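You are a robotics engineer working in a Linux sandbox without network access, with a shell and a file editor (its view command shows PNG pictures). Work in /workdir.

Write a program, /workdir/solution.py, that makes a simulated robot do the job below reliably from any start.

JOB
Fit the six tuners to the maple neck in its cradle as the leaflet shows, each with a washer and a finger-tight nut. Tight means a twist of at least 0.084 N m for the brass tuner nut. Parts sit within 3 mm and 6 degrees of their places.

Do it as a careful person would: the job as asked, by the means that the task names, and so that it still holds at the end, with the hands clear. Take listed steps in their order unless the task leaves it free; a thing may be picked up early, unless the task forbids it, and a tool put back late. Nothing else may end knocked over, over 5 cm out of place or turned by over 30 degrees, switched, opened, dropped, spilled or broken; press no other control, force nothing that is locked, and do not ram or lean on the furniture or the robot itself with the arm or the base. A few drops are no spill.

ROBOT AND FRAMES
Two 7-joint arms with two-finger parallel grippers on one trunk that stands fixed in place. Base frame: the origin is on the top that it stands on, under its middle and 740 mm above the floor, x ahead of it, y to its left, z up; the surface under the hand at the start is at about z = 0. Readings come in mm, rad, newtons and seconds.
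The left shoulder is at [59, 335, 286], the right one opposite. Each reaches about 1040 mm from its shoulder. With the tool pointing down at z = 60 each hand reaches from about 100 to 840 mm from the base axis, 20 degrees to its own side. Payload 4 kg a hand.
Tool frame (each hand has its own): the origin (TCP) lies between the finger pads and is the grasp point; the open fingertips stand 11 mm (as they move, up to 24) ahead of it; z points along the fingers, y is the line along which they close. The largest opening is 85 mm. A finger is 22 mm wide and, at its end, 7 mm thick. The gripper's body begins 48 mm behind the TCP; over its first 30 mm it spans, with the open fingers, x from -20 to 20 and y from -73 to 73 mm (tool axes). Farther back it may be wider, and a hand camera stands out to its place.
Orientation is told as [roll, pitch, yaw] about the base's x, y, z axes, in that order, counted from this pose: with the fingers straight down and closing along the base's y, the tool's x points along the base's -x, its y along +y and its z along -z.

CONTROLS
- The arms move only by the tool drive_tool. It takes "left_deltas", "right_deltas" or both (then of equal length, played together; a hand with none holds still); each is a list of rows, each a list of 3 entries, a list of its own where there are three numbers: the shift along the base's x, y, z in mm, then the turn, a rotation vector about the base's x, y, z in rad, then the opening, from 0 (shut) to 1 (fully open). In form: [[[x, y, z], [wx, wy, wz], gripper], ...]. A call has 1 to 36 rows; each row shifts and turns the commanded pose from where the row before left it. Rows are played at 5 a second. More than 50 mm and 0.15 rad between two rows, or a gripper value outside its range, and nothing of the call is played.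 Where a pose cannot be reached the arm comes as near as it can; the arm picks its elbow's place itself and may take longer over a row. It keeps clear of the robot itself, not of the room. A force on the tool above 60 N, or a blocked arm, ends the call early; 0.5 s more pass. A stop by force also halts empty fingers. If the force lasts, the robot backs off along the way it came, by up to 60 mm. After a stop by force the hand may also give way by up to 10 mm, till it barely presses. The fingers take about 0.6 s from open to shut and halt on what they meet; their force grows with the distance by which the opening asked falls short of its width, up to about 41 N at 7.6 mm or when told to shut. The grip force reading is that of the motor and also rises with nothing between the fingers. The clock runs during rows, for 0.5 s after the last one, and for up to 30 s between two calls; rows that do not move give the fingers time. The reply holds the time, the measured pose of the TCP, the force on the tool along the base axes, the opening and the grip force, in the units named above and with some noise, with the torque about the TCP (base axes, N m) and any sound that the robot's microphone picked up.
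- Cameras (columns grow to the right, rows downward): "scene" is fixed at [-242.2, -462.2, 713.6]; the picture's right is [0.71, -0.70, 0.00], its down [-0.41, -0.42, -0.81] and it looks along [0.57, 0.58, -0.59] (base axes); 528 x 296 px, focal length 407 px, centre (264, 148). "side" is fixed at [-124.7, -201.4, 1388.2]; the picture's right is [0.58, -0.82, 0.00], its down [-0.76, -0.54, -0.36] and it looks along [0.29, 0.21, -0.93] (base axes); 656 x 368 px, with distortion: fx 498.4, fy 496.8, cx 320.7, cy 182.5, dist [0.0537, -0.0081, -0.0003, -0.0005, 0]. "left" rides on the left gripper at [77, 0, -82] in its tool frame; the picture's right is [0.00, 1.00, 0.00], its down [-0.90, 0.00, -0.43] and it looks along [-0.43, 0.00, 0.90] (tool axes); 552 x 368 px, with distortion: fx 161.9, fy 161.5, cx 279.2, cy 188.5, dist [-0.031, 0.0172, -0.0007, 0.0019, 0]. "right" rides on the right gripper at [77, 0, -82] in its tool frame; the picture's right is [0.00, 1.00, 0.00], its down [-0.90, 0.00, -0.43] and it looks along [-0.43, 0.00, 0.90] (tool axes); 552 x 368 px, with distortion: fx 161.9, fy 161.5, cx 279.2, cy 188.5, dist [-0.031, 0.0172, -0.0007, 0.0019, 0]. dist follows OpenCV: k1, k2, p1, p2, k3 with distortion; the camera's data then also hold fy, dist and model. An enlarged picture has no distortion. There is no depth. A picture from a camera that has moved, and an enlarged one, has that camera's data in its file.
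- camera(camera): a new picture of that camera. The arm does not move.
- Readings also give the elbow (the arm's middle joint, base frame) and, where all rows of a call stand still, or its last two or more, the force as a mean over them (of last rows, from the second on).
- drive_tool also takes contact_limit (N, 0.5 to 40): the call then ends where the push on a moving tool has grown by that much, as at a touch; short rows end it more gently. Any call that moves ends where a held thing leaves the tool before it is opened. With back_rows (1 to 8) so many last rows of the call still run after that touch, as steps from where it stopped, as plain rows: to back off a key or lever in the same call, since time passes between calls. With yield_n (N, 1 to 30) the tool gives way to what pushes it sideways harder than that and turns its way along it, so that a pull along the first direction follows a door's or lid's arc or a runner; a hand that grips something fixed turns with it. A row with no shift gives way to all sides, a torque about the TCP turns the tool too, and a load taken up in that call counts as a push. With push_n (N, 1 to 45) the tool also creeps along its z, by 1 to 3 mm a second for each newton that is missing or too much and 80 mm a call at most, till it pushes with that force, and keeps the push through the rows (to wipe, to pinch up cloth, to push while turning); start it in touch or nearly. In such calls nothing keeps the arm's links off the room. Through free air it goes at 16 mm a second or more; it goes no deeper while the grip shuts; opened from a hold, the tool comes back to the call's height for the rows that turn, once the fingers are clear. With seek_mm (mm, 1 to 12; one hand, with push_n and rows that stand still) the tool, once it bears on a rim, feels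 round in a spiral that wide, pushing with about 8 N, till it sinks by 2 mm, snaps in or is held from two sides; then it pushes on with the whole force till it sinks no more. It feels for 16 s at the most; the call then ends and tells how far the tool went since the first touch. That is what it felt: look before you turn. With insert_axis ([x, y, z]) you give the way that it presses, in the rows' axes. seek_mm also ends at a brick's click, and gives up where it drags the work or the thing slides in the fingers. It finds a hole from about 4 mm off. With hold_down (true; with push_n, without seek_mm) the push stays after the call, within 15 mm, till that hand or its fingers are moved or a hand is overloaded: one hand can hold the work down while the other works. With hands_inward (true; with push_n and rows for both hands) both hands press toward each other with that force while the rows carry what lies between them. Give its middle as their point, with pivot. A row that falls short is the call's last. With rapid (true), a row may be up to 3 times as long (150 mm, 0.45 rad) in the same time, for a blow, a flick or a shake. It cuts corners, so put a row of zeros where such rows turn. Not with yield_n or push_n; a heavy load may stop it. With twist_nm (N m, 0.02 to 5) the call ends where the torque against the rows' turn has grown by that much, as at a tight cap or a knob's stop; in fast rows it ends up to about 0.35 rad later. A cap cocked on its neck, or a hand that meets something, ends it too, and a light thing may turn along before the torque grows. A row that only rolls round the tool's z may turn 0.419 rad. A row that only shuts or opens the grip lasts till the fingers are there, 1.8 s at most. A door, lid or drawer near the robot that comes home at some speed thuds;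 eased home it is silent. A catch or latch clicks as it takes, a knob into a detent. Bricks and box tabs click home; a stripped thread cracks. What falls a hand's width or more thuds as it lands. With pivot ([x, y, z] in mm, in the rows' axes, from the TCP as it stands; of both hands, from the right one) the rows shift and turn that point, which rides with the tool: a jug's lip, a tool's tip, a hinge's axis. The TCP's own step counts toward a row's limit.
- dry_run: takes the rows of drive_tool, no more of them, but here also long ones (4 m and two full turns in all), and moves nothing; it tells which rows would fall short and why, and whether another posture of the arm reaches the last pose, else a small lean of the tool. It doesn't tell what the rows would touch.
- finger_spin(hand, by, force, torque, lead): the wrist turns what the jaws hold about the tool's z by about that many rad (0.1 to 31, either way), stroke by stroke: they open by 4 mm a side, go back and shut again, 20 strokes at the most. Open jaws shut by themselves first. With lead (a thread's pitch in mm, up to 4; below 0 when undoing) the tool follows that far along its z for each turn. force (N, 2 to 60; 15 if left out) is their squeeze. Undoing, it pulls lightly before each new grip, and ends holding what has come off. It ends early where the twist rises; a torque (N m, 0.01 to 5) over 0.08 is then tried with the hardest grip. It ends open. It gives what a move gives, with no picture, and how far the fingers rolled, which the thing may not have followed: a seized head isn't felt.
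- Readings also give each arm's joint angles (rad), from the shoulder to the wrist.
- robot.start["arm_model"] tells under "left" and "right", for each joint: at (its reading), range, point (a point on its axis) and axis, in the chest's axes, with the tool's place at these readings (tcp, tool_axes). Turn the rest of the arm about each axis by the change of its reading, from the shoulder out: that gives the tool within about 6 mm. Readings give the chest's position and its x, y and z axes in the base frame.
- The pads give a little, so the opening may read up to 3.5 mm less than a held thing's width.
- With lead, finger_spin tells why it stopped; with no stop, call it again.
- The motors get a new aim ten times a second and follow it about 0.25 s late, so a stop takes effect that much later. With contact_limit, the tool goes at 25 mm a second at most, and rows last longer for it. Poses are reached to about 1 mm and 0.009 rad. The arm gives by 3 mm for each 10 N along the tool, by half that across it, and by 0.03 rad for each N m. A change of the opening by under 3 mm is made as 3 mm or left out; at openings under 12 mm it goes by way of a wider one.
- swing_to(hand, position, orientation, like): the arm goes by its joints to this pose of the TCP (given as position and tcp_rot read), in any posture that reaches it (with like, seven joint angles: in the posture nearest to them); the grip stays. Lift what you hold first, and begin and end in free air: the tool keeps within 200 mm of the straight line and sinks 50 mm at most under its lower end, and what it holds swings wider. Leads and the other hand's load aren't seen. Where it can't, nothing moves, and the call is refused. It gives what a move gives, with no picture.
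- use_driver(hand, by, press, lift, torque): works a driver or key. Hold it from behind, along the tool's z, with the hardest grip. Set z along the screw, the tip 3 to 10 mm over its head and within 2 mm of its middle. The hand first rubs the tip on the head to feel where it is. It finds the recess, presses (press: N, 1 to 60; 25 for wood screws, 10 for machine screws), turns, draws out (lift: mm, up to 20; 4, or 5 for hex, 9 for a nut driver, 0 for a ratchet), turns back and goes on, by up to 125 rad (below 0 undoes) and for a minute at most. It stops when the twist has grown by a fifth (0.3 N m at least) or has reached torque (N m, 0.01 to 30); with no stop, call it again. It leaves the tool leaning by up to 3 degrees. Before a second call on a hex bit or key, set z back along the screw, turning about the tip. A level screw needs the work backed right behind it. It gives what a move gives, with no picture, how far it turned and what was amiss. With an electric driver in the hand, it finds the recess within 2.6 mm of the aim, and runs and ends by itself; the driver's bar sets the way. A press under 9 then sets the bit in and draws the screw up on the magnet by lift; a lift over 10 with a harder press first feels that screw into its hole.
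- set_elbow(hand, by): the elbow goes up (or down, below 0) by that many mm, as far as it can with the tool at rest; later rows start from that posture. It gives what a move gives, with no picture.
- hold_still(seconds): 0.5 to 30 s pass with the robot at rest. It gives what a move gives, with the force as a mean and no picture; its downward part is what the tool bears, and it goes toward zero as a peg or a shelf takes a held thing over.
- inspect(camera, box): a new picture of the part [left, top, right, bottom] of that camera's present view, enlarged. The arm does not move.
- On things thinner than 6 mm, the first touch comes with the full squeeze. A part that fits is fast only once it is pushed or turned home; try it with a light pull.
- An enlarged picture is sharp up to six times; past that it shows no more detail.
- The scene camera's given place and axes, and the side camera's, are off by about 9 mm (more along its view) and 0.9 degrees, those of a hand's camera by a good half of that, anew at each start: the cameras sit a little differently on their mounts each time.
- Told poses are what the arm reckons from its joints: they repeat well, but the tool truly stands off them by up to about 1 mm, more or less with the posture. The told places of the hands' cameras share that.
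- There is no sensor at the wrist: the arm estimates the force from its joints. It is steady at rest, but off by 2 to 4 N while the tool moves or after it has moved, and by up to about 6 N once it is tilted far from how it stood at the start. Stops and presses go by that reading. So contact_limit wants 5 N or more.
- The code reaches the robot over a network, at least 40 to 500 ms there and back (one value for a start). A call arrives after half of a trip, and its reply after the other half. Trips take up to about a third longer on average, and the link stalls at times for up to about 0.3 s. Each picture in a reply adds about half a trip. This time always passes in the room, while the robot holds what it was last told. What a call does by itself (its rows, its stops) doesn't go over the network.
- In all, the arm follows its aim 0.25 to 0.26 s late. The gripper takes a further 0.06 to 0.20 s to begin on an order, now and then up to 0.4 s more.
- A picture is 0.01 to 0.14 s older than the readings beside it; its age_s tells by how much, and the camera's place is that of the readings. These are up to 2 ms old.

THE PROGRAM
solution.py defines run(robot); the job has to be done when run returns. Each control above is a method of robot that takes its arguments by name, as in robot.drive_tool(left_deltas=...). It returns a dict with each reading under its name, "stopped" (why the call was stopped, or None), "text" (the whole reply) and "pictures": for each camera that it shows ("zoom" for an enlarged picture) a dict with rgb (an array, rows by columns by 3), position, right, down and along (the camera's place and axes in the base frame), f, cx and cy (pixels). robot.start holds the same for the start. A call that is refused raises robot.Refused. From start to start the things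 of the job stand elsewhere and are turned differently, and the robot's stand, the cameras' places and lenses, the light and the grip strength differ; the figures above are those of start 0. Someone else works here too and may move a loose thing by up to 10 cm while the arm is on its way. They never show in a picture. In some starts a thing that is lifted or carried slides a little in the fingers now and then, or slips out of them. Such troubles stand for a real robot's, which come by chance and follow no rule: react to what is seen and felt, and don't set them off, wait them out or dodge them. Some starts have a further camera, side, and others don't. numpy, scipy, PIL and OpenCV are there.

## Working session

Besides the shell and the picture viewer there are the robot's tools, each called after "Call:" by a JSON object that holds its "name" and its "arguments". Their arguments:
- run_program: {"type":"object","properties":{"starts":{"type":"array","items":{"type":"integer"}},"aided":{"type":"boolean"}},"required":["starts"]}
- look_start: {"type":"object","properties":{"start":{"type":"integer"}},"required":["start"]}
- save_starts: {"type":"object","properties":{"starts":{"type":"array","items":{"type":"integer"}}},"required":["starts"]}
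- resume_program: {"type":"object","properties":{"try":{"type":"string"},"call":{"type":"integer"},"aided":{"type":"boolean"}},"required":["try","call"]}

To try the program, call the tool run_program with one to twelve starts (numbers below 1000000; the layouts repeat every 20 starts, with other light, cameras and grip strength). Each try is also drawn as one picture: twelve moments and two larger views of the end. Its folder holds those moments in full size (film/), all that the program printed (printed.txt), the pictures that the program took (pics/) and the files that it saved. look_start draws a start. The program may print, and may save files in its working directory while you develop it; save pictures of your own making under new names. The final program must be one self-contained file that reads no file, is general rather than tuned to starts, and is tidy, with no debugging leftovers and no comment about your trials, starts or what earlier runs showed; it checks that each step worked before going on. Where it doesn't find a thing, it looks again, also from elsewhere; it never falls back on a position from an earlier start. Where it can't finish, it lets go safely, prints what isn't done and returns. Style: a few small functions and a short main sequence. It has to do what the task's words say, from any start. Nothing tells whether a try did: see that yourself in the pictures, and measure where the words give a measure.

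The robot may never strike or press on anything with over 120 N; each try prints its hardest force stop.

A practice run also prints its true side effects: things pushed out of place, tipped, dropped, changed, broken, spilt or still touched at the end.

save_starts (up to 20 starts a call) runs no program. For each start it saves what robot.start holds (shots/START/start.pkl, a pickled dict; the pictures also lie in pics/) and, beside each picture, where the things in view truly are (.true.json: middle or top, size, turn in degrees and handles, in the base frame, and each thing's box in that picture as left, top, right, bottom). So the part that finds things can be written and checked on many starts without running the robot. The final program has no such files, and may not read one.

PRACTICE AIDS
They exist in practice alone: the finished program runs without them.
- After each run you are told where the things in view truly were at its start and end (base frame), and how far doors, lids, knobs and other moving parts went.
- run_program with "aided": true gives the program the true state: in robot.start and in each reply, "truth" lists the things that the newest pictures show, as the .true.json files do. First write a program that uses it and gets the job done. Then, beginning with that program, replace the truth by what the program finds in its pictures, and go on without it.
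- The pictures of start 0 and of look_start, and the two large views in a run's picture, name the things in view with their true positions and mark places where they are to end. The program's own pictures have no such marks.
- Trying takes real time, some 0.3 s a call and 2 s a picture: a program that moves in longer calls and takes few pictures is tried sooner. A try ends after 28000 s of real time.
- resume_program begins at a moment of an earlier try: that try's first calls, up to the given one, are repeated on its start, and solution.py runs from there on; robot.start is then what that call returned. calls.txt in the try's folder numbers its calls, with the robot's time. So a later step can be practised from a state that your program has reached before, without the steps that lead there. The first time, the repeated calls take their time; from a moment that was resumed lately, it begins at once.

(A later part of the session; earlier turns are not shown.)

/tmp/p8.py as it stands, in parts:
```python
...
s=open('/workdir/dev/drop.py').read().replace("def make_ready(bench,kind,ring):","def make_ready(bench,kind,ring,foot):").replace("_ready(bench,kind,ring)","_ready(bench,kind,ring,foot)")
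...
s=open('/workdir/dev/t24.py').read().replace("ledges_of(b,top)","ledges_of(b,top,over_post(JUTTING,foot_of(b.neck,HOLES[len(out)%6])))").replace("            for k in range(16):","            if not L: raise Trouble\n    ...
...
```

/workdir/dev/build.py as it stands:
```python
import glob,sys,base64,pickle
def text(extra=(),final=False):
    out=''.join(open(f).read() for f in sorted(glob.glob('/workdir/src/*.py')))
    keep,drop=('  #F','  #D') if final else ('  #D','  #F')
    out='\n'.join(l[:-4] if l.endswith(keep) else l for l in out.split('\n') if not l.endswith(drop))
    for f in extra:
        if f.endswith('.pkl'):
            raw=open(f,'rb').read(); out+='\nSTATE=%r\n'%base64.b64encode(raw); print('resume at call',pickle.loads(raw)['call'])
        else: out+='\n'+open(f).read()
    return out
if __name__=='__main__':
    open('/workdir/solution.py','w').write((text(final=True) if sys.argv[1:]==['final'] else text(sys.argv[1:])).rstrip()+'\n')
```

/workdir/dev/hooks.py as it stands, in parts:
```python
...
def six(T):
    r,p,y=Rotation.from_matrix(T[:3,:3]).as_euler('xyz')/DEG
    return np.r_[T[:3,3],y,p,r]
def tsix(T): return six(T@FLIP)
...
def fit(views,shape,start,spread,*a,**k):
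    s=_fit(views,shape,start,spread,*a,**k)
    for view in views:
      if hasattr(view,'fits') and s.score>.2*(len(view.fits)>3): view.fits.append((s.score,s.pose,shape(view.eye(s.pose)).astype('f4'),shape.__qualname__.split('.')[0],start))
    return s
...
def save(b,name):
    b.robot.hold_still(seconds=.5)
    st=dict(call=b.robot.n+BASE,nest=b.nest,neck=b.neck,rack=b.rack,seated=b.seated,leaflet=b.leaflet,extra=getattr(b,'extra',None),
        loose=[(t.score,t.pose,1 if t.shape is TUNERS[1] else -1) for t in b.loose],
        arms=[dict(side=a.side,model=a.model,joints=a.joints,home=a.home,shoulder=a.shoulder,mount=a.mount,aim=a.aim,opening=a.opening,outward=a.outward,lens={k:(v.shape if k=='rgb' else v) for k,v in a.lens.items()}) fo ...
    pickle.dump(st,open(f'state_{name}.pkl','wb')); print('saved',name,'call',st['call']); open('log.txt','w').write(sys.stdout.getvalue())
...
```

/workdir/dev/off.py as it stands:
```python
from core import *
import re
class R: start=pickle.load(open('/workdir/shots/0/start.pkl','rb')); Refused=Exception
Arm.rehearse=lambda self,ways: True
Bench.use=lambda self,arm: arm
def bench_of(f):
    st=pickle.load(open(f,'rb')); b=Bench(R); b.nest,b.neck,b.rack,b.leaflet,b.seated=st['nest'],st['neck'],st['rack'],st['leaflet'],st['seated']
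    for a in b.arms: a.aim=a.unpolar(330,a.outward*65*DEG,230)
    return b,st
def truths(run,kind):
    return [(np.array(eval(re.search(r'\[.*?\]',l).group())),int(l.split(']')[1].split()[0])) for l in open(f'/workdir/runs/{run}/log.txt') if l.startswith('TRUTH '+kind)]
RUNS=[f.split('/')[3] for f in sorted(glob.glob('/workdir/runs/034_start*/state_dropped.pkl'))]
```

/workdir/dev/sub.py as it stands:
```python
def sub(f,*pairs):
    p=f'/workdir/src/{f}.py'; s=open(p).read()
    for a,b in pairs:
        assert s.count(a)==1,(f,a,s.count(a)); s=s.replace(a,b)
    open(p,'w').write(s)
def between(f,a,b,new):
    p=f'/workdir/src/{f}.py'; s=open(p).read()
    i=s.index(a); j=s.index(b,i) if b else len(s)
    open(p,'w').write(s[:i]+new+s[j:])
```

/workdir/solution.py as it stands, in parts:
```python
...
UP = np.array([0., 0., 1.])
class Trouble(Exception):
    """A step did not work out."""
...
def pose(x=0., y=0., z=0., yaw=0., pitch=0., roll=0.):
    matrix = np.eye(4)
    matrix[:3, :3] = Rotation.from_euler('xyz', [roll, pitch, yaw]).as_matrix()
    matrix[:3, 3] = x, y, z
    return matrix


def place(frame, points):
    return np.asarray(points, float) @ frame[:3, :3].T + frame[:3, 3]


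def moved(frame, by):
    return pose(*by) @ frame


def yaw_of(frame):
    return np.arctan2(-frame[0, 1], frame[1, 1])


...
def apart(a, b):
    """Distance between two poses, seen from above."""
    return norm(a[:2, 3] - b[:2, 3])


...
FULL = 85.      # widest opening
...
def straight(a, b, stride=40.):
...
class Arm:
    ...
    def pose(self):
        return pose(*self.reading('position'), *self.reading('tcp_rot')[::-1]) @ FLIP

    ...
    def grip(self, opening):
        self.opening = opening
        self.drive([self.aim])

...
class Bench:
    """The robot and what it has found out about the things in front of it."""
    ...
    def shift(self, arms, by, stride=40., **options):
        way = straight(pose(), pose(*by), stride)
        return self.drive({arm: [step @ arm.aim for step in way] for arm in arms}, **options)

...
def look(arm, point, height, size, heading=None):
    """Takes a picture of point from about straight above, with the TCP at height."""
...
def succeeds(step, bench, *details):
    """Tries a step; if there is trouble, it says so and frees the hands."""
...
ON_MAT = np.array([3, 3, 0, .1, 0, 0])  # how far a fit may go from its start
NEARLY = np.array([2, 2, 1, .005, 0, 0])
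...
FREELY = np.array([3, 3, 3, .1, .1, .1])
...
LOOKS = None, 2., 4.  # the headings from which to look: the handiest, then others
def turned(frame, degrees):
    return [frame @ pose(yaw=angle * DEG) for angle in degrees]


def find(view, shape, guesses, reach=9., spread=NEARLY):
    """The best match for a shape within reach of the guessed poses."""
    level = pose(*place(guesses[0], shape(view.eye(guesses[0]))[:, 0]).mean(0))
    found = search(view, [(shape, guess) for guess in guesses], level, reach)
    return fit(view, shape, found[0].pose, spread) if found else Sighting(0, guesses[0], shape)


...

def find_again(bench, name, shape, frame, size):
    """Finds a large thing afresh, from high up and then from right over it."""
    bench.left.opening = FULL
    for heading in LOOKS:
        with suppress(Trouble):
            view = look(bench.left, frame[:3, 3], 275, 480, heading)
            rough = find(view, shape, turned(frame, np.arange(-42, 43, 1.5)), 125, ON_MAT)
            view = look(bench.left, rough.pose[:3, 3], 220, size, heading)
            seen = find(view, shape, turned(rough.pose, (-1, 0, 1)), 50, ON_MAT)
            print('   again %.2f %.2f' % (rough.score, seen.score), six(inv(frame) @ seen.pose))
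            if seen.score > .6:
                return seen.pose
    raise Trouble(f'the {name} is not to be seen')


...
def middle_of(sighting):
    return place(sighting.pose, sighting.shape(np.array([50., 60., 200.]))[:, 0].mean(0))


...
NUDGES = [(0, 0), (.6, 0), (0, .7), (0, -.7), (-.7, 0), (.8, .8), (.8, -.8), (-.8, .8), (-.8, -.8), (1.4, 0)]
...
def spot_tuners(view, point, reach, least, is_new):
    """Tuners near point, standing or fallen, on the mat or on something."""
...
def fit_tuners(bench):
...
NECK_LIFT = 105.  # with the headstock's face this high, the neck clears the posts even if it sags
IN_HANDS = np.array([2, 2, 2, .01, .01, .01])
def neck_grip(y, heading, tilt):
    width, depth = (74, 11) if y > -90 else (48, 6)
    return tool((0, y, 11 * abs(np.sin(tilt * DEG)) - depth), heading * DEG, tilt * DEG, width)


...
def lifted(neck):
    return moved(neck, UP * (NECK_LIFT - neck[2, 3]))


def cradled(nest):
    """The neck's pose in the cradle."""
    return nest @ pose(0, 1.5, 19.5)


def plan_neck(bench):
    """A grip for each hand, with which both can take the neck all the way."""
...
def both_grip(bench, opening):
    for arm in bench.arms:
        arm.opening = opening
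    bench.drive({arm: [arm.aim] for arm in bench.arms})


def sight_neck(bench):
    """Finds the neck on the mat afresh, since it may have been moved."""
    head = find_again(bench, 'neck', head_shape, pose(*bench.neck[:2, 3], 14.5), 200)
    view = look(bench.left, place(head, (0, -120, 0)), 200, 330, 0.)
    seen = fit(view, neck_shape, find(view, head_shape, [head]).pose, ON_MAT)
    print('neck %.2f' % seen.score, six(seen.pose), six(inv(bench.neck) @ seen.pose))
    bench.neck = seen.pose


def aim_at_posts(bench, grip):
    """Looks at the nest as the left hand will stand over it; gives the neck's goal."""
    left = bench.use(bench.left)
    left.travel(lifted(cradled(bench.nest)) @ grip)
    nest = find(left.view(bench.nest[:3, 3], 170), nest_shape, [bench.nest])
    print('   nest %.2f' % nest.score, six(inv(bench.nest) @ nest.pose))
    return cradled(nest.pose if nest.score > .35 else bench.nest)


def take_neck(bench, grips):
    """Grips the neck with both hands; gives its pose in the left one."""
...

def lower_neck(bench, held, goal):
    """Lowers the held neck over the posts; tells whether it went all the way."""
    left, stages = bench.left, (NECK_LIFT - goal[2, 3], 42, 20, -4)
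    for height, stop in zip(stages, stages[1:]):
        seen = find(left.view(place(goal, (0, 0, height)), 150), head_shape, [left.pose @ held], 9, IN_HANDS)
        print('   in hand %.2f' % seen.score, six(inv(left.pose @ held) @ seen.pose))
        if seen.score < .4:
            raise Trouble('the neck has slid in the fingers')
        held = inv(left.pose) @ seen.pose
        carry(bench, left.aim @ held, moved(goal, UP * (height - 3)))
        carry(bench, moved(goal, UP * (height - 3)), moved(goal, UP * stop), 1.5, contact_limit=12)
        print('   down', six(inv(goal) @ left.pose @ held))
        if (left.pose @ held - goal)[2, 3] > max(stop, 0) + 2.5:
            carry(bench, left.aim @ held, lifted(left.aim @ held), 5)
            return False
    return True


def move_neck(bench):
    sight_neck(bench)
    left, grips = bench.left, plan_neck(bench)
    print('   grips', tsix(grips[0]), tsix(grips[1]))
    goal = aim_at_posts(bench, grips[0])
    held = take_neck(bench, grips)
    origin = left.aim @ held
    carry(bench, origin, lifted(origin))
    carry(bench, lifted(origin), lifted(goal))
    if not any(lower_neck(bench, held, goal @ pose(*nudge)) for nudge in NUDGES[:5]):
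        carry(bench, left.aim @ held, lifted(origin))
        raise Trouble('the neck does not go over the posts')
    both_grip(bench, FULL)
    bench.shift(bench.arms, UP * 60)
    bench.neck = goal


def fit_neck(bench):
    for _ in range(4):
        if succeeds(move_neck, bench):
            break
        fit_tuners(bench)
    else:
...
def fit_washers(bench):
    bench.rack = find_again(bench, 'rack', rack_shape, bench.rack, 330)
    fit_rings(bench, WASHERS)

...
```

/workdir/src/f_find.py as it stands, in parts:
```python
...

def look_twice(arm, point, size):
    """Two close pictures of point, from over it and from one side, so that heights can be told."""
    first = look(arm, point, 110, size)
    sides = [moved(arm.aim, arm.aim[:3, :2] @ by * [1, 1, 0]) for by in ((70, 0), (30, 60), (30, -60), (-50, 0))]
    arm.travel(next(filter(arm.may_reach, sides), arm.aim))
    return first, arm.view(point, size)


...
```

```bash
cd /workdir; python3 - <<'E'
import sys; sys.path.insert(0,'dev')
from sub import *
between('f_find','def find_again(','def look_twice','''def find_again(bench, name, shape, frames, size):
    """Finds a large thing afresh near one of the frames, from high up and then from right over it."""
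    bench.left.opening = FULL
    for heading in LOOKS:
        with suppress(Trouble):
            view = look(bench.left, frames[0][:3, 3], 275, 480, heading)
            rough = max((find(view, shape, turned(frame, np.arange(-42, 43, 1.5)), 125, ON_MAT) for frame in frames),
                        key=score_of)
            view = look(bench.left, rough.pose[:3, 3], 220, size, heading)
            spread = ON_MAT if rough.pose[2, 3] == frames[0][2, 3] else 2 * FREELY
            seen = find(view, shape, turned(rough.pose, (-1, 0, 1)), 50, spread)
            print('   again %.2f %.2f' % (rough.score, seen.score), six(seen.pose))  #D
            if seen.score > .6:
                return seen.pose
    raise Trouble(f'the {name} is not to be seen')


''')
sub('i_rings',("rack_shape, bench.rack, 330","rack_shape, [bench.rack], 330"))
sub('h_neck',('(74, 11) if','(74, 12.5) if'))
between('h_neck','def sight_neck(','def aim_at_posts','''def sight_neck(bench):
    """Finds the neck afresh. It may have been moved, or dropped onto something."""
    left, guess = bench.left, pose(*bench.neck[:2, 3], 14.5)
    head = find_again(bench, 'neck', head_shape, [moved(guess, UP * z) for z in range(0, 61, 15)], 200)
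    views = [look(left, place(head, (0, y, 0)), 200, 330, 0.) for y in (-20, -160)]
    head = find(views[0], head_shape, [head]).pose
    level = fit(views, neck_shape, pose(*head[:2, 3], 15, yaw_of(head)), ON_MAT)
    askew = max((fit(views, neck_shape, head @ pose(roll=slope), FREELY, 2.5) for slope in np.arange(-2, 3) * .04),
                key=score_of)
    print('neck %.2f' % level.score, six(level.pose), '%.2f' % askew.score, six(askew.pose))  #D
    bench.neck = level.pose if level.score > askew.score - .1 else askew.pose


''')
between('h_neck','def lower_neck(',None,'''def lower_neck(bench, held, goal):
    """Lowers the held neck over the posts; tells whether it went all the way."""
    left, stages = bench.left, (NECK_LIFT - goal[2, 3], 46, 20, -4)
    for height, stop in zip(stages, stages[1:]):
        view = left.view(place(goal, (0, 0, height)), 150)
        seen = max((find(view, head_shape, [moved(left.pose @ held, UP * -sag)], 9, IN_HANDS) for sag in (0, 7, 14)),
                   key=score_of)
        print('   in hand %.2f' % seen.score, six(inv(left.pose @ held) @ seen.pose))  #D
        if seen.score < .4:
            raise Trouble('the neck has slid in the fingers')
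        held, begin = inv(left.pose) @ seen.pose, moved(goal, UP * min(height - 3, (seen.pose - goal)[2, 3]))
        carry(bench, left.aim @ held, begin)
        carry(bench, begin, moved(goal, UP * stop), 1.5, contact_limit=12)
        print('   down', six(inv(goal) @ left.pose @ held))  #D
        if (left.pose @ held - goal)[2, 3] > max(stop, 0) + 2.5:
            carry(bench, left.aim @ held, lifted(left.aim @ held), 5)
            return False
    return True


def move_neck(bench, rest):
    """Takes the neck to the cradle; if it does not go over the posts, back to its rest on the mat."""
    sight_neck(bench)
    left, grips = bench.left, plan_neck(bench)
    print('   grips', tsix(grips[0]), tsix(grips[1]))  #D
    goal = aim_at_posts(bench, grips[0])
    held = take_neck(bench, grips)
    try:
        carry(bench, left.aim @ held, lifted(left.aim @ held))
        carry(bench, left.aim @ held, lifted(goal))
        if not any(lower_neck(bench, held, goal @ pose(*nudge)) for nudge in NUDGES[:5]):
            carry(bench, left.aim @ held, lifted(rest))
            raise Trouble('the neck does not go over the posts')
    finally:
        bench.neck = left.pose @ held
    both_grip(bench, FULL)
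    bench.shift(bench.arms, UP * 60)


def is_cradled(bench):
    goal = cradled(bench.nest)
    bench.left.opening = FULL
    view = look(bench.left, goal[:3, 3], 150, 170)
    seen = find(view, posts_shape, [goal], 9, IN_HANDS)
    outline = fit([view], outline_shape, seen.pose, NEARLY)
    print('   set %.2f %.2f' % (seen.score, outline.score), six(inv(goal) @ seen.pose))  #D
    if min(seen.score, outline.score) < .45 or norm((outline.pose - goal)[:3, 3]) > 4:
        return False
    bench.neck = moved(goal, (seen.pose - goal)[:3, 3])
    return True


def fit_neck(bench):
    rest = bench.neck
    for _ in range(5):
        succeeds(move_neck, bench, rest)
        if is_cradled(bench):
            return
        if apart(bench.neck, bench.nest) > 120:
            fit_tuners(bench)
    raise Trouble('the neck cannot be brought into the cradle')
''')
E
cat > dev/droptuner.py <<'E'
# lets tuners and the neck fall on purpose on their way
TD=[0,1,0,1,0,0,1]; ND=[1]; _seat=seat_tuner; _carry=carry; NC=[0]
def truths(b,name): return [(d['centre'],d['tilt']) for d in b.readings.get('truth',[]) if name in d['name']]
def seat_tuner(arm,shape,held,pocket):
    b=arm.bench
    if TD and TD.pop(0):
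        rng=np.random.default_rng(int(b.nest[0,3]*1000)+b.robot.n)
        path=arm.way(arm.aim,moved(pocket@inv(held),UP*12))[:36]
        rows=arm.rows(path); k=rng.integers(1,len(rows)); rows=rows[:k+3]
        for r in rows[k:]: r[2]=40/85
        b.readings=b.robot.drive_tool(**{arm.side+'_deltas':rows}); arm.opening=40; arm.aim=arm.pose
        raise Trouble('dropped on purpose at %s'%place(inv(b.nest),path[k][:3,3]).round())
    _seat(arm,shape,held,pocket)
def carry(b,neck,goal,stride=25.,**o):
    if ND and apart(neck,goal)>100 and ND.pop(0):
        rng=np.random.default_rng(int(b.nest[0,3]*1000)+b.robot.n)
        way=straight(neck,goal,25); k=rng.integers(len(way)//3,len(way)); _carry(b,neck,way[k]); arm=b.arms[rng.integers(2)]
        arm.grip(85)
        raise Trouble('neck dropped on purpose by %s at %s'%(arm.side,place(inv(b.nest),way[k][:3,3]).round()))
    return _carry(b,neck,goal,stride,**o)
_hunt=hunt
def hunt(b,near,spot,size):
    save(b,'lost%d'%b.robot.n); r=_hunt(b,near,spot,size); m=middle_of(r)
    print('stray',place(inv(b.nest),m)[:2].round(),m.round(),[t for t in truths(b,'side tuner') if norm(np.subtract(t[0],m)[:2])<30]); return r
def main(robot):
    b=Bench(robot)
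    for step in (get_ready,fit_tuners,fit_neck):
        if not succeeds(step,b): print('Not done',step.__name__); return
        save(b,step.__name__)
    print('All done')
E
sed -i 's/print(\*\[l\[:170\] for l in txt.split(.\\n.) if l\[:2\] in(.Se.,.No.,.Al.,.Tr.)\]\[-6:\]/print(*[l[:110] for l in txt.split("\\n") if l[:2] in("Se","No","Al","Tr") and "purpose" not in l][-3:]/' dev/hooks.py; grep -c '"purpose" not in' dev/hooks.py
python3 dev/build.py dev/hooks.py dev/droptuner.py; python3 -m pyflakes solution.py 2>&1 | head; python3 -c "import ast;ast.parse(open('/workdir/solution.py').read())"
```

```text
1
python3.13: No module named pyflakes
```

```bash
cd /workdir; python3 - <<'E'
import sys; sys.path.insert(0,'dev')
from sub import *
sub('h_neck',("        bench.neck = left.pose @ held\n","        bench.neck = moved(goal, (left.pose @ held - goal)[:3, 3] * [1, 1, 0])\n"))
E
python3 dev/build.py dev/hooks.py dev/droptuner.py; python3 -c "import ast;ast.parse(open('/workdir/solution.py').read())"; cat > dev/t36.py <<'E'
from off import *
b,st=bench_of('/workdir/runs/043_start9/state_get_ready.pkl')
V={v.n:v for v in views('043_start9')}
for vs,r in (([167],95),([167,170],15),([205,207],15),([207],95),([165],95)):
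    t=time.time(); v=V[vs[0]]; p=np.array([377,475,10.]) if vs[0] not in(165,) else st['nest'][:3,3]
    print(vs,[(round(s.score,2),six(s.pose).round()) for s in spot_tuners(b,[V[n] for n in vs],p,r)][:3],round(time.time()-t,1))
E
cd dev; python3 t36.py 2>&1 | grep -v Gimbal | cut -c1-330
```

```text
[167] [(np.float64(0.72), array([371., 491.,   9., -28.,   0.,  90.]))] 2.8
[167, 170] [(np.float64(0.59), array([371., 491.,   9., -28.,   0.,  90.]))] 2.1
[205, 207] [(np.float64(0.61), array([374., 490.,  11., -33.,   0., 100.]))] 2.2
[207] [(np.float64(0.67), array([374., 490.,  16., -33.,  -4., 107.]))] 3.0
[165] [(np.float64(0.75), array([ 185.,  298.,   16., -179.,    0.,   -0.])), (np.float64(0.73), array([ 185.,  256.,   14., -179.,   -0.,   -1.])), (np.float64(0.71), array([228., 298.,  16.,   0.,   0.,   0.]))] 4.2
```

Call:
{"name": "run_program", "arguments": {"starts": [0,2,5,8,10,11,14,17], "aided": true}}

```text
start 0: the program ran to its end; ended at 2854 s after 737 calls; force stops 0; side effects: none; picture: runs/044_start0/film.png
truly, at the start (base frame, mm): fretted maple neck middle [415.0, 75.0, 15.0], turned -89.0 degrees; bass side tuner middle [321.0, 302.0, 22.0], turned -135.0 degrees; tuner washer middle [296.0, 123.0, 21.0], turned -93.0 degrees; bass side tuner middle [321.0, 428.0, 22.0], turned -177.0 degrees; tuner washer middle [294.0, 83.0, 21.0], turned -93.0 degrees; bass side tuner middle [175.0, 526.0, 22.0], turned -33.0 degrees; tuner washer middle [292.0, 43.0, 21.0], turned -93.0 degrees; treble side tuner middle [291.0, 615.0, 22.0], turned -121.0 degrees; tuner washer middle [290.0, 3.0, 21.0], turned -93.0 degrees; treble side tuner middle [264.0, 557.0, 22.0], turned -76.0 degrees; tuner washer middle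 [288.0, -37.0, 21.0], turned -93.0 degrees; treble side tuner middle [129.0, 399.0, 22.0], turned -150.0 degrees; tuner washer middle [286.0, -77.0, 21.0], turned -93.0 degrees; brass tuner nut middle [338.0, 121.0, 23.0], turned -93.0 degrees; brass tuner nut middle [336.0, 81.0, 23.0], turned -93.0 degrees; brass tuner nut middle [334.0, 41.0, 23.0], turned -93.0 degrees
truly, at the end (base frame, mm): fretted maple neck middle [415.0, 75.0, 15.0], turned -89.0 degrees; bass side tuner middle [259.0, 306.0, 16.0], turned -156.0 degrees; tuner washer middle [296.0, 123.0, 21.0], turned -93.0 degrees; bass side tuner middle [321.0, 428.0, 22.0], turned -177.0 degrees; tuner washer middle [294.0, 83.0, 21.0], turned -93.0 degrees; bass side tuner middle [175.0, 526.0, 22.0], turned -33.0 degrees; tuner washer middle [292.0, 43.0, 21.0], turned -93.0 degrees; treble side tuner middle [291.0, 615.0, 22.0], turned -121.0 degrees; tuner washer middle [290.0, 3.0, 21.0], turned -93.0 degrees; treble side tuner middle [264.0, 557.0, 22.0], turned -76.0 degrees; tuner washer middle [288.0, -37.0, 21.0], turned -93.0 degrees; treble side tuner middle [129.0, 399.0, 22.0], turned -150.0 degrees; tuner washer middle [286.0, -77.0, 21.0], turned -93.0 degrees; brass tuner nut middle [338.0, 121.0, 23.0], turned -93.0 degrees; brass tuner nut middle [336.0, 81.0, 23.0], turned -93.0 degrees; brass tuner nut middle [334.0, 41.0, 23.0], turned -93.0 degrees
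solution.py:1904: UserWarning: Gimbal lock detected. Setting third angle to zero since it is not possible to uniquely determine all angles.
  save(b,'lost%d'%b.robot.n); r=_hunt(b,near,spot,size); m=middle_of(r)
Setback: a part slipped out of the fingers.
Setback: a part is lost.
Not done fit_tuners
real 1697 calls 737 MB 272

start 2: the program ran to its end; ended at 451 s after 250 calls; force stops 0; side effects: none; picture: runs/044_start2/film.png
truly, at the start (base frame, mm): fretted maple neck middle [371.0, 273.0, 15.0], turned -91.0 degrees; bass side tuner middle [125.0, 690.0, 22.0], turned -101.0 degrees; tuner washer middle [249.0, 440.0, 21.0], turned -93.0 degrees; bass side tuner middle [282.0, 821.0, 22.0], turned -79.0 degrees; tuner washer middle [247.0, 400.0, 21.0], turned -93.0 degrees; bass side tuner middle [272.0, 513.0, 22.0], turned 125.0 degrees; tuner washer middle [245.0, 360.0, 21.0], turned -93.0 degrees; treble side tuner middle [-38.0, 663.0, 22.0], turned -58.0 degrees; tuner washer middle [242.0, 320.0, 21.0], turned -93.0 degrees; treble side tuner middle [242.0, 673.0, 22.0], turned 22.0 degrees; tuner washer middle [240.0, 280.0, 21.0], turned -93.0 degrees; treble side tuner middle [167.0, 822.0, 22.0], turned 161.0 degrees; tuner washer middle [238.0, 240.0, 21.0], turned -93.0 degrees; brass tuner nut middle [291.0, 438.0, 23.0], turned -93.0 degrees; brass tuner nut middle [289.0, 398.0, 23.0], turned -93.0 degrees; brass tuner nut middle [287.0, 358.0, 23.0], turned -93.0 degrees
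truly, at the end (base frame, mm): fretted maple neck middle [157.0, 318.0, 40.0], turned -90.0 degrees; bass side tuner middle [196.0, 585.0, 36.0], turned -90.0 degrees; tuner washer middle [249.0, 440.0, 21.0], turned -93.0 degrees; bass side tuner middle [196.0, 502.0, 36.0], turned -90.0 degrees; tuner washer middle [247.0, 400.0, 21.0], turned -93.0 degrees; bass side tuner middle [196.0, 544.0, 36.0], turned -89.0 degrees; tuner washer middle [245.0, 360.0, 21.0], turned -93.0 degrees; treble side tuner middle [117.0, 544.0, 36.0], turned -90.0 degrees; tuner washer middle [242.0, 320.0, 21.0], turned -93.0 degrees; treble side tuner middle [117.0, 586.0, 36.0], turned -90.0 degrees; tuner washer middle [240.0, 280.0, 21.0], turned -93.0 degrees; treble side tuner middle [117.0, 501.0, 36.0], turned -89.0 degrees; tuner washer middle [238.0, 240.0, 21.0], turned -93.0 degrees; brass tuner nut middle [291.0, 438.0, 23.0], turned -93.0 degrees; brass tuner nut middle [289.0, 398.0, 23.0], turned -93.0 degrees; brass tuner nut middle [287.0, 358.0, 23.0], turned -93.0 degrees
All done
real 296 calls 250 MB 163

start 5: the program ran to its end; ended at 781 s after 399 calls; force stops 0; side effects: none; picture: runs/044_start5/film.png
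truly, at the start (base frame, mm): fretted maple neck middle [462.0, -28.0, 15.0], turned -90.0 degrees; bass side tuner middle [153.0, 285.0, 22.0], turned 166.0 degrees; tuner washer middle [336.0, 93.0, 21.0], turned -91.0 degrees; bass side tuner middle [204.0, 554.0, 22.0], turned -8.0 degrees; tuner washer middle [335.0, 53.0, 21.0], turned -91.0 degrees; bass side tuner middle [380.0, 168.0, 22.0], turned -85.0 degrees; tuner washer middle [335.0, 13.0, 21.0], turned -91.0 degrees; treble side tuner middle [264.0, 569.0, 22.0], turned 22.0 degrees; tuner washer middle [334.0, -27.0, 21.0], turned -91.0 degrees; treble side tuner middle [278.0, 414.0, 22.0], turned 7.0 degrees; tuner washer middle [333.0, -67.0, 21.0], turned -91.0 degrees; treble side tuner middle [333.0, 428.0, 22.0], turned 180.0 degrees; tuner washer middle [333.0, -107.0, 21.0], turned -91.0 degrees; brass tuner nut middle [378.0, 92.0, 23.0], turned -91.0 degrees; brass tuner nut middle [377.0, 52.0, 23.0], turned -91.0 degrees; brass tuner nut middle [377.0, 12.0, 23.0], turned -91.0 degrees
truly, at the end (base frame, mm): fretted maple neck middle [320.0, 8.0, 38.0], turned -91.0 degrees; bass side tuner middle [298.0, 201.0, 36.0], turned -90.0 degrees; tuner washer middle [336.0, 93.0, 21.0], turned -91.0 degrees; bass side tuner middle [298.0, 286.0, 36.0], turned -90.0 degrees; tuner washer middle [335.0, 53.0, 21.0], turned -91.0 degrees; bass side tuner middle [298.0, 243.0, 36.0], turned -90.0 degrees; tuner washer middle [335.0, 13.0, 21.0], turned -91.0 degrees; treble side tuner middle [217.0, 285.0, 36.0], turned -90.0 degrees; tuner washer middle [334.0, -27.0, 21.0], turned -91.0 degrees; treble side tuner middle [218.0, 243.0, 36.0], turned -90.0 degrees; tuner washer middle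 [333.0, -67.0, 21.0], turned -91.0 degrees; treble side tuner middle [218.0, 201.0, 36.0], turned -90.0 degrees; tuner washer middle [333.0, -107.0, 21.0], turned -91.0 degrees; brass tuner nut middle [378.0, 92.0, 23.0], turned -91.0 degrees; brass tuner nut middle [377.0, 52.0, 23.0], turned -91.0 degrees; brass tuner nut middle [377.0, 12.0, 23.0], turned -91.0 degrees
solution.py:1904: UserWarning: Gimbal lock detected. Setting third angle to zero since it is not possible to uniquely determine all angles.
  save(b,'lost%d'%b.robot.n); r=_hunt(b,near,spot,size); m=middle_of(r)
Setback: the neck is not to be seen.
Setback: the neck cannot be brought into the cradle.
Not done fit_neck
real 542 calls 399 MB 187

start 8: the program ran to its end; ended at 2693 s after 789 calls; force stops 0; side effects: none; picture: runs/044_start8/film.png
truly, at the start (base frame, mm): fretted maple neck middle [424.0, 68.0, 15.0], turned -90.0 degrees; bass side tuner middle [460.0, 490.0, 22.0], turned 12.0 degrees; tuner washer middle [305.0, 126.0, 21.0], turned -92.0 degrees; bass side tuner middle [188.0, 550.0, 22.0], turned 75.0 degrees; tuner washer middle [304.0, 86.0, 21.0], turned -92.0 degrees; bass side tuner middle [273.0, 521.0, 22.0], turned 19.0 degrees; tuner washer middle [303.0, 46.0, 21.0], turned -92.0 degrees; treble side tuner middle [326.0, 271.0, 22.0], turned -42.0 degrees; tuner washer middle [301.0, 6.0, 21.0], turned -92.0 degrees; treble side tuner middle [104.0, 197.0, 22.0], turned -146.0 degrees; tuner washer middle [300.0, -34.0, 21.0], turned -92.0 degrees; treble side tuner middle [229.0, 439.0, 22.0], turned -47.0 degrees; tuner washer middle [299.0, -74.0, 21.0], turned -92.0 degrees; brass tuner nut middle [347.0, 125.0, 23.0], turned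 -92.0 degrees; brass tuner nut middle [346.0, 85.0, 23.0], turned -92.0 degrees; brass tuner nut middle [345.0, 45.0, 23.0], turned -92.0 degrees
truly, at the end (base frame, mm): fretted maple neck middle [424.0, 68.0, 15.0], turned -90.0 degrees; bass side tuner middle [460.0, 490.0, 22.0], turned 12.0 degrees; tuner washer middle [305.0, 126.0, 21.0], turned -92.0 degrees; bass side tuner middle [188.0, 550.0, 22.0], turned 75.0 degrees; tuner washer middle [304.0, 86.0, 21.0], turned -92.0 degrees; bass side tuner middle [273.0, 521.0, 22.0], turned 19.0 degrees; tuner washer middle [303.0, 46.0, 21.0], turned -92.0 degrees; treble side tuner middle [167.0, 251.0, 36.0], turned -90.0 degrees; tuner washer middle [301.0, 6.0, 21.0], turned -92.0 degrees; treble side tuner middle [213.0, 300.0, 46.0], turned 31.0 degrees; tuner washer middle [300.0, -34.0, 21.0], turned -92.0 degrees; treble side tuner middle [229.0, 439.0, 22.0], turned -47.0 degrees; tuner washer middle [299.0, -74.0, 21.0], turned -92.0 degrees; brass tuner nut middle [347.0, 125.0, 23.0], turned -92.0 degrees; brass tuner nut middle [346.0, 85.0, 23.0], turned -92.0 degrees; brass tuner nut middle [345.0, 45.0, 23.0], turned -92.0 degrees
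solution.py:1904: UserWarning: Gimbal lock detected. Setting third angle to zero since it is not possible to uniquely determine all angles.
  save(b,'lost%d'%b.robot.n); r=_hunt(b,near,spot,size); m=middle_of(r)
Setback: a part is lost.
Not done fit_tuners
real 1666 calls 789 MB 278

start 10: the program ran to its end; ended at 3004 s after 1104 calls; force stops 0; side effects: none; picture: runs/044_start10/film.png
truly, at the start (base frame, mm): fretted maple neck middle [370.0, 343.0, 15.0], turned -88.0 degrees; bass side tuner middle [281.0, 560.0, 22.0], turned 178.0 degrees; tuner washer middle [240.0, 473.0, 21.0], turned -91.0 degrees; bass side tuner middle [53.0, 893.0, 22.0], turned -139.0 degrees; tuner washer middle [240.0, 433.0, 21.0], turned -91.0 degrees; bass side tuner middle [9.0, 503.0, 22.0], turned 147.0 degrees; tuner washer middle [239.0, 393.0, 21.0], turned -91.0 degrees; treble side tuner middle [199.0, 763.0, 22.0], turned -113.0 degrees; tuner washer middle [239.0, 353.0, 21.0], turned -91.0 degrees; treble side tuner middle [26.0, 801.0, 22.0], turned 68.0 degrees; tuner washer middle [238.0, 313.0, 21.0], turned -91.0 degrees; treble side tuner middle [282.0, 873.0, 22.0], turned 11.0 degrees; tuner washer middle [238.0, 273.0, 21.0], turned -91.0 degrees; brass tuner nut middle [282.0, 472.0, 23.0], turned -91.0 degrees; brass tuner nut middle [282.0, 432.0, 23.0], turned -91.0 degrees; brass tuner nut middle [281.0, 392.0, 23.0], turned -91.0 degrees
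truly, at the end (base frame, mm): fretted maple neck middle [370.0, 343.0, 15.0], turned -88.0 degrees; bass side tuner middle [197.0, 593.0, 36.0], turned -90.0 degrees; tuner washer middle [240.0, 473.0, 21.0], turned -91.0 degrees; bass side tuner middle [53.0, 893.0, 22.0], turned -139.0 degrees; tuner washer middle [240.0, 433.0, 21.0], turned -91.0 degrees; bass side tuner middle [103.0, 672.0, 13.0], turned -4.0 degrees; tuner washer middle [239.0, 393.0, 21.0], turned -91.0 degrees; treble side tuner middle [117.0, 594.0, 36.0], turned -90.0 degrees; tuner washer middle [239.0, 353.0, 21.0], turned -91.0 degrees; treble side tuner middle [117.0, 635.0, 36.0], turned -90.0 degrees; tuner washer middle [238.0, 313.0, 21.0], turned -91.0 degrees; treble side tuner middle [340.0, 764.0, 13.0], turned -83.0 degrees; tuner washer middle [238.0, 273.0, 21.0], turned -91.0 degrees; brass tuner nut middle [282.0, 472.0, 23.0], turned -91.0 degrees; brass tuner nut middle [282.0, 432.0, 23.0], turned -91.0 degrees; brass tuner nut middle [281.0, 392.0, 23.0], turned -91.0 degrees
solution.py:1904: UserWarning: Gimbal lock detected. Setting third angle to zero since it is not possible to uniquely determine all angles.
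  save(b,'lost%d'%b.robot.n); r=_hunt(b,near,spot,size); m=middle_of(r)
Setback: the fingers met something beside a tuner.
Setback: a tuner cannot be brought into its pocket.
Not done fit_tuners
real 2170 calls 1104 MB 416

start 11: the program ran to its end; ended at 821 s after 359 calls; force stops 0; side effects: none; picture: runs/044_start11/film.png
truly, at the start (base frame, mm): fretted maple neck middle [429.0, -26.0, 15.0], turned -90.0 degrees; bass side tuner middle [63.0, 219.0, 22.0], turned 158.0 degrees; tuner washer middle [304.0, 31.0, 21.0], turned -94.0 degrees; bass side tuner middle [316.0, 277.0, 22.0], turned -14.0 degrees; tuner washer middle [301.0, -9.0, 21.0], turned -94.0 degrees; bass side tuner middle [34.0, 444.0, 22.0], turned 173.0 degrees; tuner washer middle [298.0, -48.0, 21.0], turned -94.0 degrees; treble side tuner middle [317.0, 121.0, 22.0], turned -137.0 degrees; tuner washer middle [296.0, -88.0, 21.0], turned -94.0 degrees; treble side tuner middle [156.0, 459.0, 22.0], turned -122.0 degrees; tuner washer middle [293.0, -128.0, 21.0], turned -94.0 degrees; treble side tuner middle [296.0, 365.0, 22.0], turned 6.0 degrees; tuner washer middle [290.0, -168.0, 21.0], turned -94.0 degrees; brass tuner nut middle [346.0, 29.0, 23.0], turned -94.0 degrees; brass tuner nut middle [343.0, -11.0, 23.0], turned -94.0 degrees; brass tuner nut middle [340.0, -51.0, 23.0], turned -94.0 degrees
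truly, at the end (base frame, mm): fretted maple neck middle [209.0, -32.0, 40.0], turned -90.0 degrees; bass side tuner middle [246.0, 193.0, 36.0], turned -90.0 degrees; tuner washer middle [304.0, 31.0, 21.0], turned -94.0 degrees; bass side tuner middle [247.0, 151.0, 36.0], turned -90.0 degrees; tuner washer middle [301.0, -9.0, 21.0], turned -94.0 degrees; bass side tuner middle [246.0, 235.0, 36.0], turned -90.0 degrees; tuner washer middle [298.0, -48.0, 21.0], turned -94.0 degrees; treble side tuner middle [168.0, 151.0, 36.0], turned -90.0 degrees; tuner washer middle [296.0, -88.0, 21.0], turned -94.0 degrees; treble side tuner middle [167.0, 235.0, 36.0], turned -90.0 degrees; tuner washer middle [293.0, -128.0, 21.0], turned -94.0 degrees; treble side tuner middle [168.0, 193.0, 36.0], turned -90.0 degrees; tuner washer middle [290.0, -168.0, 21.0], turned -94.0 degrees; brass tuner nut middle [346.0, 29.0, 23.0], turned -94.0 degrees; brass tuner nut middle [343.0, -11.0, 23.0], turned -94.0 degrees; brass tuner nut middle [340.0, -51.0, 23.0], turned -94.0 degrees
solution.py:1904: UserWarning: Gimbal lock detected. Setting third angle to zero since it is not possible to uniquely determine all angles.
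  save(b,'lost%d'%b.robot.n); r=_hunt(b,near,spot,size); m=middle_of(r)
Setback: a tuner is not where it was.
All done
real 536 calls 359 MB 171

start 14: the program ran to its end; ended at 676 s after 392 calls; force stops 0; side effects: none; picture: runs/044_start14/film.png
truly, at the start (base frame, mm): fretted maple neck middle [379.0, 406.0, 15.0], turned -91.0 degrees; bass side tuner middle [273.0, 829.0, 22.0], turned 107.0 degrees; tuner washer middle [252.0, 420.0, 21.0], turned -91.0 degrees; bass side tuner middle [108.0, 798.0, 22.0], turned 109.0 degrees; tuner washer middle [251.0, 380.0, 21.0], turned -91.0 degrees; bass side tuner middle [267.0, 547.0, 22.0], turned -160.0 degrees; tuner washer middle [251.0, 340.0, 21.0], turned -91.0 degrees; treble side tuner middle [277.0, 923.0, 22.0], turned 127.0 degrees; tuner washer middle [250.0, 300.0, 21.0], turned -91.0 degrees; treble side tuner middle [-21.0, 531.0, 22.0], turned -114.0 degrees; tuner washer middle [249.0, 260.0, 21.0], turned -91.0 degrees; treble side tuner middle [-44.0, 450.0, 22.0], turned -72.0 degrees; tuner washer middle [248.0, 220.0, 21.0], turned -91.0 degrees; brass tuner nut middle [294.0, 419.0, 23.0], turned -91.0 degrees; brass tuner nut middle [293.0, 379.0, 23.0], turned -91.0 degrees; brass tuner nut middle [293.0, 339.0, 23.0], turned -91.0 degrees
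truly, at the end (base frame, mm): fretted maple neck middle [241.0, 384.0, 35.0], turned -90.0 degrees; bass side tuner middle [204.0, 630.0, 33.0], turned -98.0 degrees; tuner washer middle [252.0, 420.0, 21.0], turned -91.0 degrees; bass side tuner middle [200.0, 593.0, 34.0], turned -90.0 degrees; tuner washer middle [251.0, 380.0, 21.0], turned -91.0 degrees; bass side tuner middle [200.0, 552.0, 35.0], turned -90.0 degrees; tuner washer middle [251.0, 340.0, 21.0], turned -91.0 degrees; treble side tuner middle [117.0, 635.0, 36.0], turned -90.0 degrees; tuner washer middle [250.0, 300.0, 21.0], turned -91.0 degrees; treble side tuner middle [117.0, 593.0, 36.0], turned -90.0 degrees; tuner washer middle [249.0, 260.0, 21.0], turned -91.0 degrees; treble side tuner middle [118.0, 551.0, 36.0], turned -89.0 degrees; tuner washer middle [248.0, 220.0, 21.0], turned -91.0 degrees; brass tuner nut middle [294.0, 419.0, 23.0], turned -91.0 degrees; brass tuner nut middle [293.0, 379.0, 23.0], turned -91.0 degrees; brass tuner nut middle [293.0, 339.0, 23.0], turned -91.0 degrees
Setback: the fingers met something beside the neck.
Setback: the neck cannot be brought into the cradle.
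Not done fit_neck
real 443 calls 392 MB 171

start 17: the program ran to its end; ended at 3184 s after 963 calls; force stops 0; side effects: none; picture: runs/044_start17/film.png
truly, at the start (base frame, mm): fretted maple neck middle [417.0, 298.0, 15.0], turned -90.0 degrees; bass side tuner middle [297.0, 463.0, 22.0], turned -67.0 degrees; tuner washer middle [288.0, 364.0, 21.0], turned -86.0 degrees; bass side tuner middle [305.0, 645.0, 22.0], turned -68.0 degrees; tuner washer middle [290.0, 325.0, 21.0], turned -86.0 degrees; bass side tuner middle [194.0, 759.0, 22.0], turned 104.0 degrees; tuner washer middle [293.0, 285.0, 21.0], turned -86.0 degrees; treble side tuner middle [63.0, 588.0, 22.0], turned 118.0 degrees; tuner washer middle [295.0, 245.0, 21.0], turned -86.0 degrees; treble side tuner middle [278.0, 766.0, 22.0], turned 83.0 degrees; tuner washer middle [298.0, 205.0, 21.0], turned -86.0 degrees; treble side tuner middle [343.0, 901.0, 22.0], turned -64.0 degrees; tuner washer middle [300.0, 165.0, 21.0], turned -86.0 degrees; brass tuner nut middle [329.0, 367.0, 23.0], turned -86.0 degrees; brass tuner nut middle [332.0, 327.0, 23.0], turned -86.0 degrees; brass tuner nut middle [335.0, 287.0, 23.0], turned -86.0 degrees
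truly, at the end (base frame, mm): fretted maple neck middle [417.0, 298.0, 15.0], turned -90.0 degrees; bass side tuner middle [247.0, 501.0, 36.0], turned -90.0 degrees; tuner washer middle [288.0, 364.0, 21.0], turned -86.0 degrees; bass side tuner middle [230.0, 562.0, 28.0], turned 22.0 degrees; tuner washer middle [290.0, 325.0, 21.0], turned -86.0 degrees; bass side tuner middle [194.0, 759.0, 22.0], turned 104.0 degrees; tuner washer middle [293.0, 285.0, 21.0], turned -86.0 degrees; treble side tuner middle [63.0, 588.0, 22.0], turned 118.0 degrees; tuner washer middle [295.0, 245.0, 21.0], turned -86.0 degrees; treble side tuner middle [278.0, 766.0, 22.0], turned 83.0 degrees; tuner washer middle [298.0, 205.0, 21.0], turned -86.0 degrees; treble side tuner middle [343.0, 901.0, 22.0], turned -64.0 degrees; tuner washer middle [300.0, 165.0, 21.0], turned -86.0 degrees; brass tuner nut middle [329.0, 367.0, 23.0], turned -86.0 degrees; brass tuner nut middle [332.0, 327.0, 23.0], turned -86.0 degrees; brass tuner nut middle [335.0, 287.0, 23.0], turned -86.0 degrees
solution.py:1904: UserWarning: Gimbal lock detected. Setting third angle to zero since it is not possible to uniquely determine all angles.
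  save(b,'lost%d'%b.robot.n); r=_hunt(b,near,spot,size); m=middle_of(r)
Setback: a part is lost.
Not done fit_tuners
real 1964 calls 963 MB 330
```

```bash
cd /workdir; ls; wc -l src/*; ls runs | tail -20
```

```text
dev
pics
runs
shots
solution.py
src
src_028
src_034
src_039
src_043
start0
view
   60 src/a_head.py
  174 src/b_shapes.py
  123 src/c_vision.py
  266 src/d_arm.py
  159 src/e_bench.py
  130 src/f_find.py
  219 src/g_tuners.py
  166 src/h_neck.py
  149 src/i_rings.py
  223 src/j_strays.py
  116 src/k_tighten.py
   26 src/m_main.py
 1811 total
039_start9
040_start2
041_start8
042_start2
043_start0
043_start1
043_start12
043_start13
043_start16
043_start4
043_start6
043_start9
044_start0
044_start10
044_start11
044_start14
044_start17
044_start2
044_start5
044_start8
```

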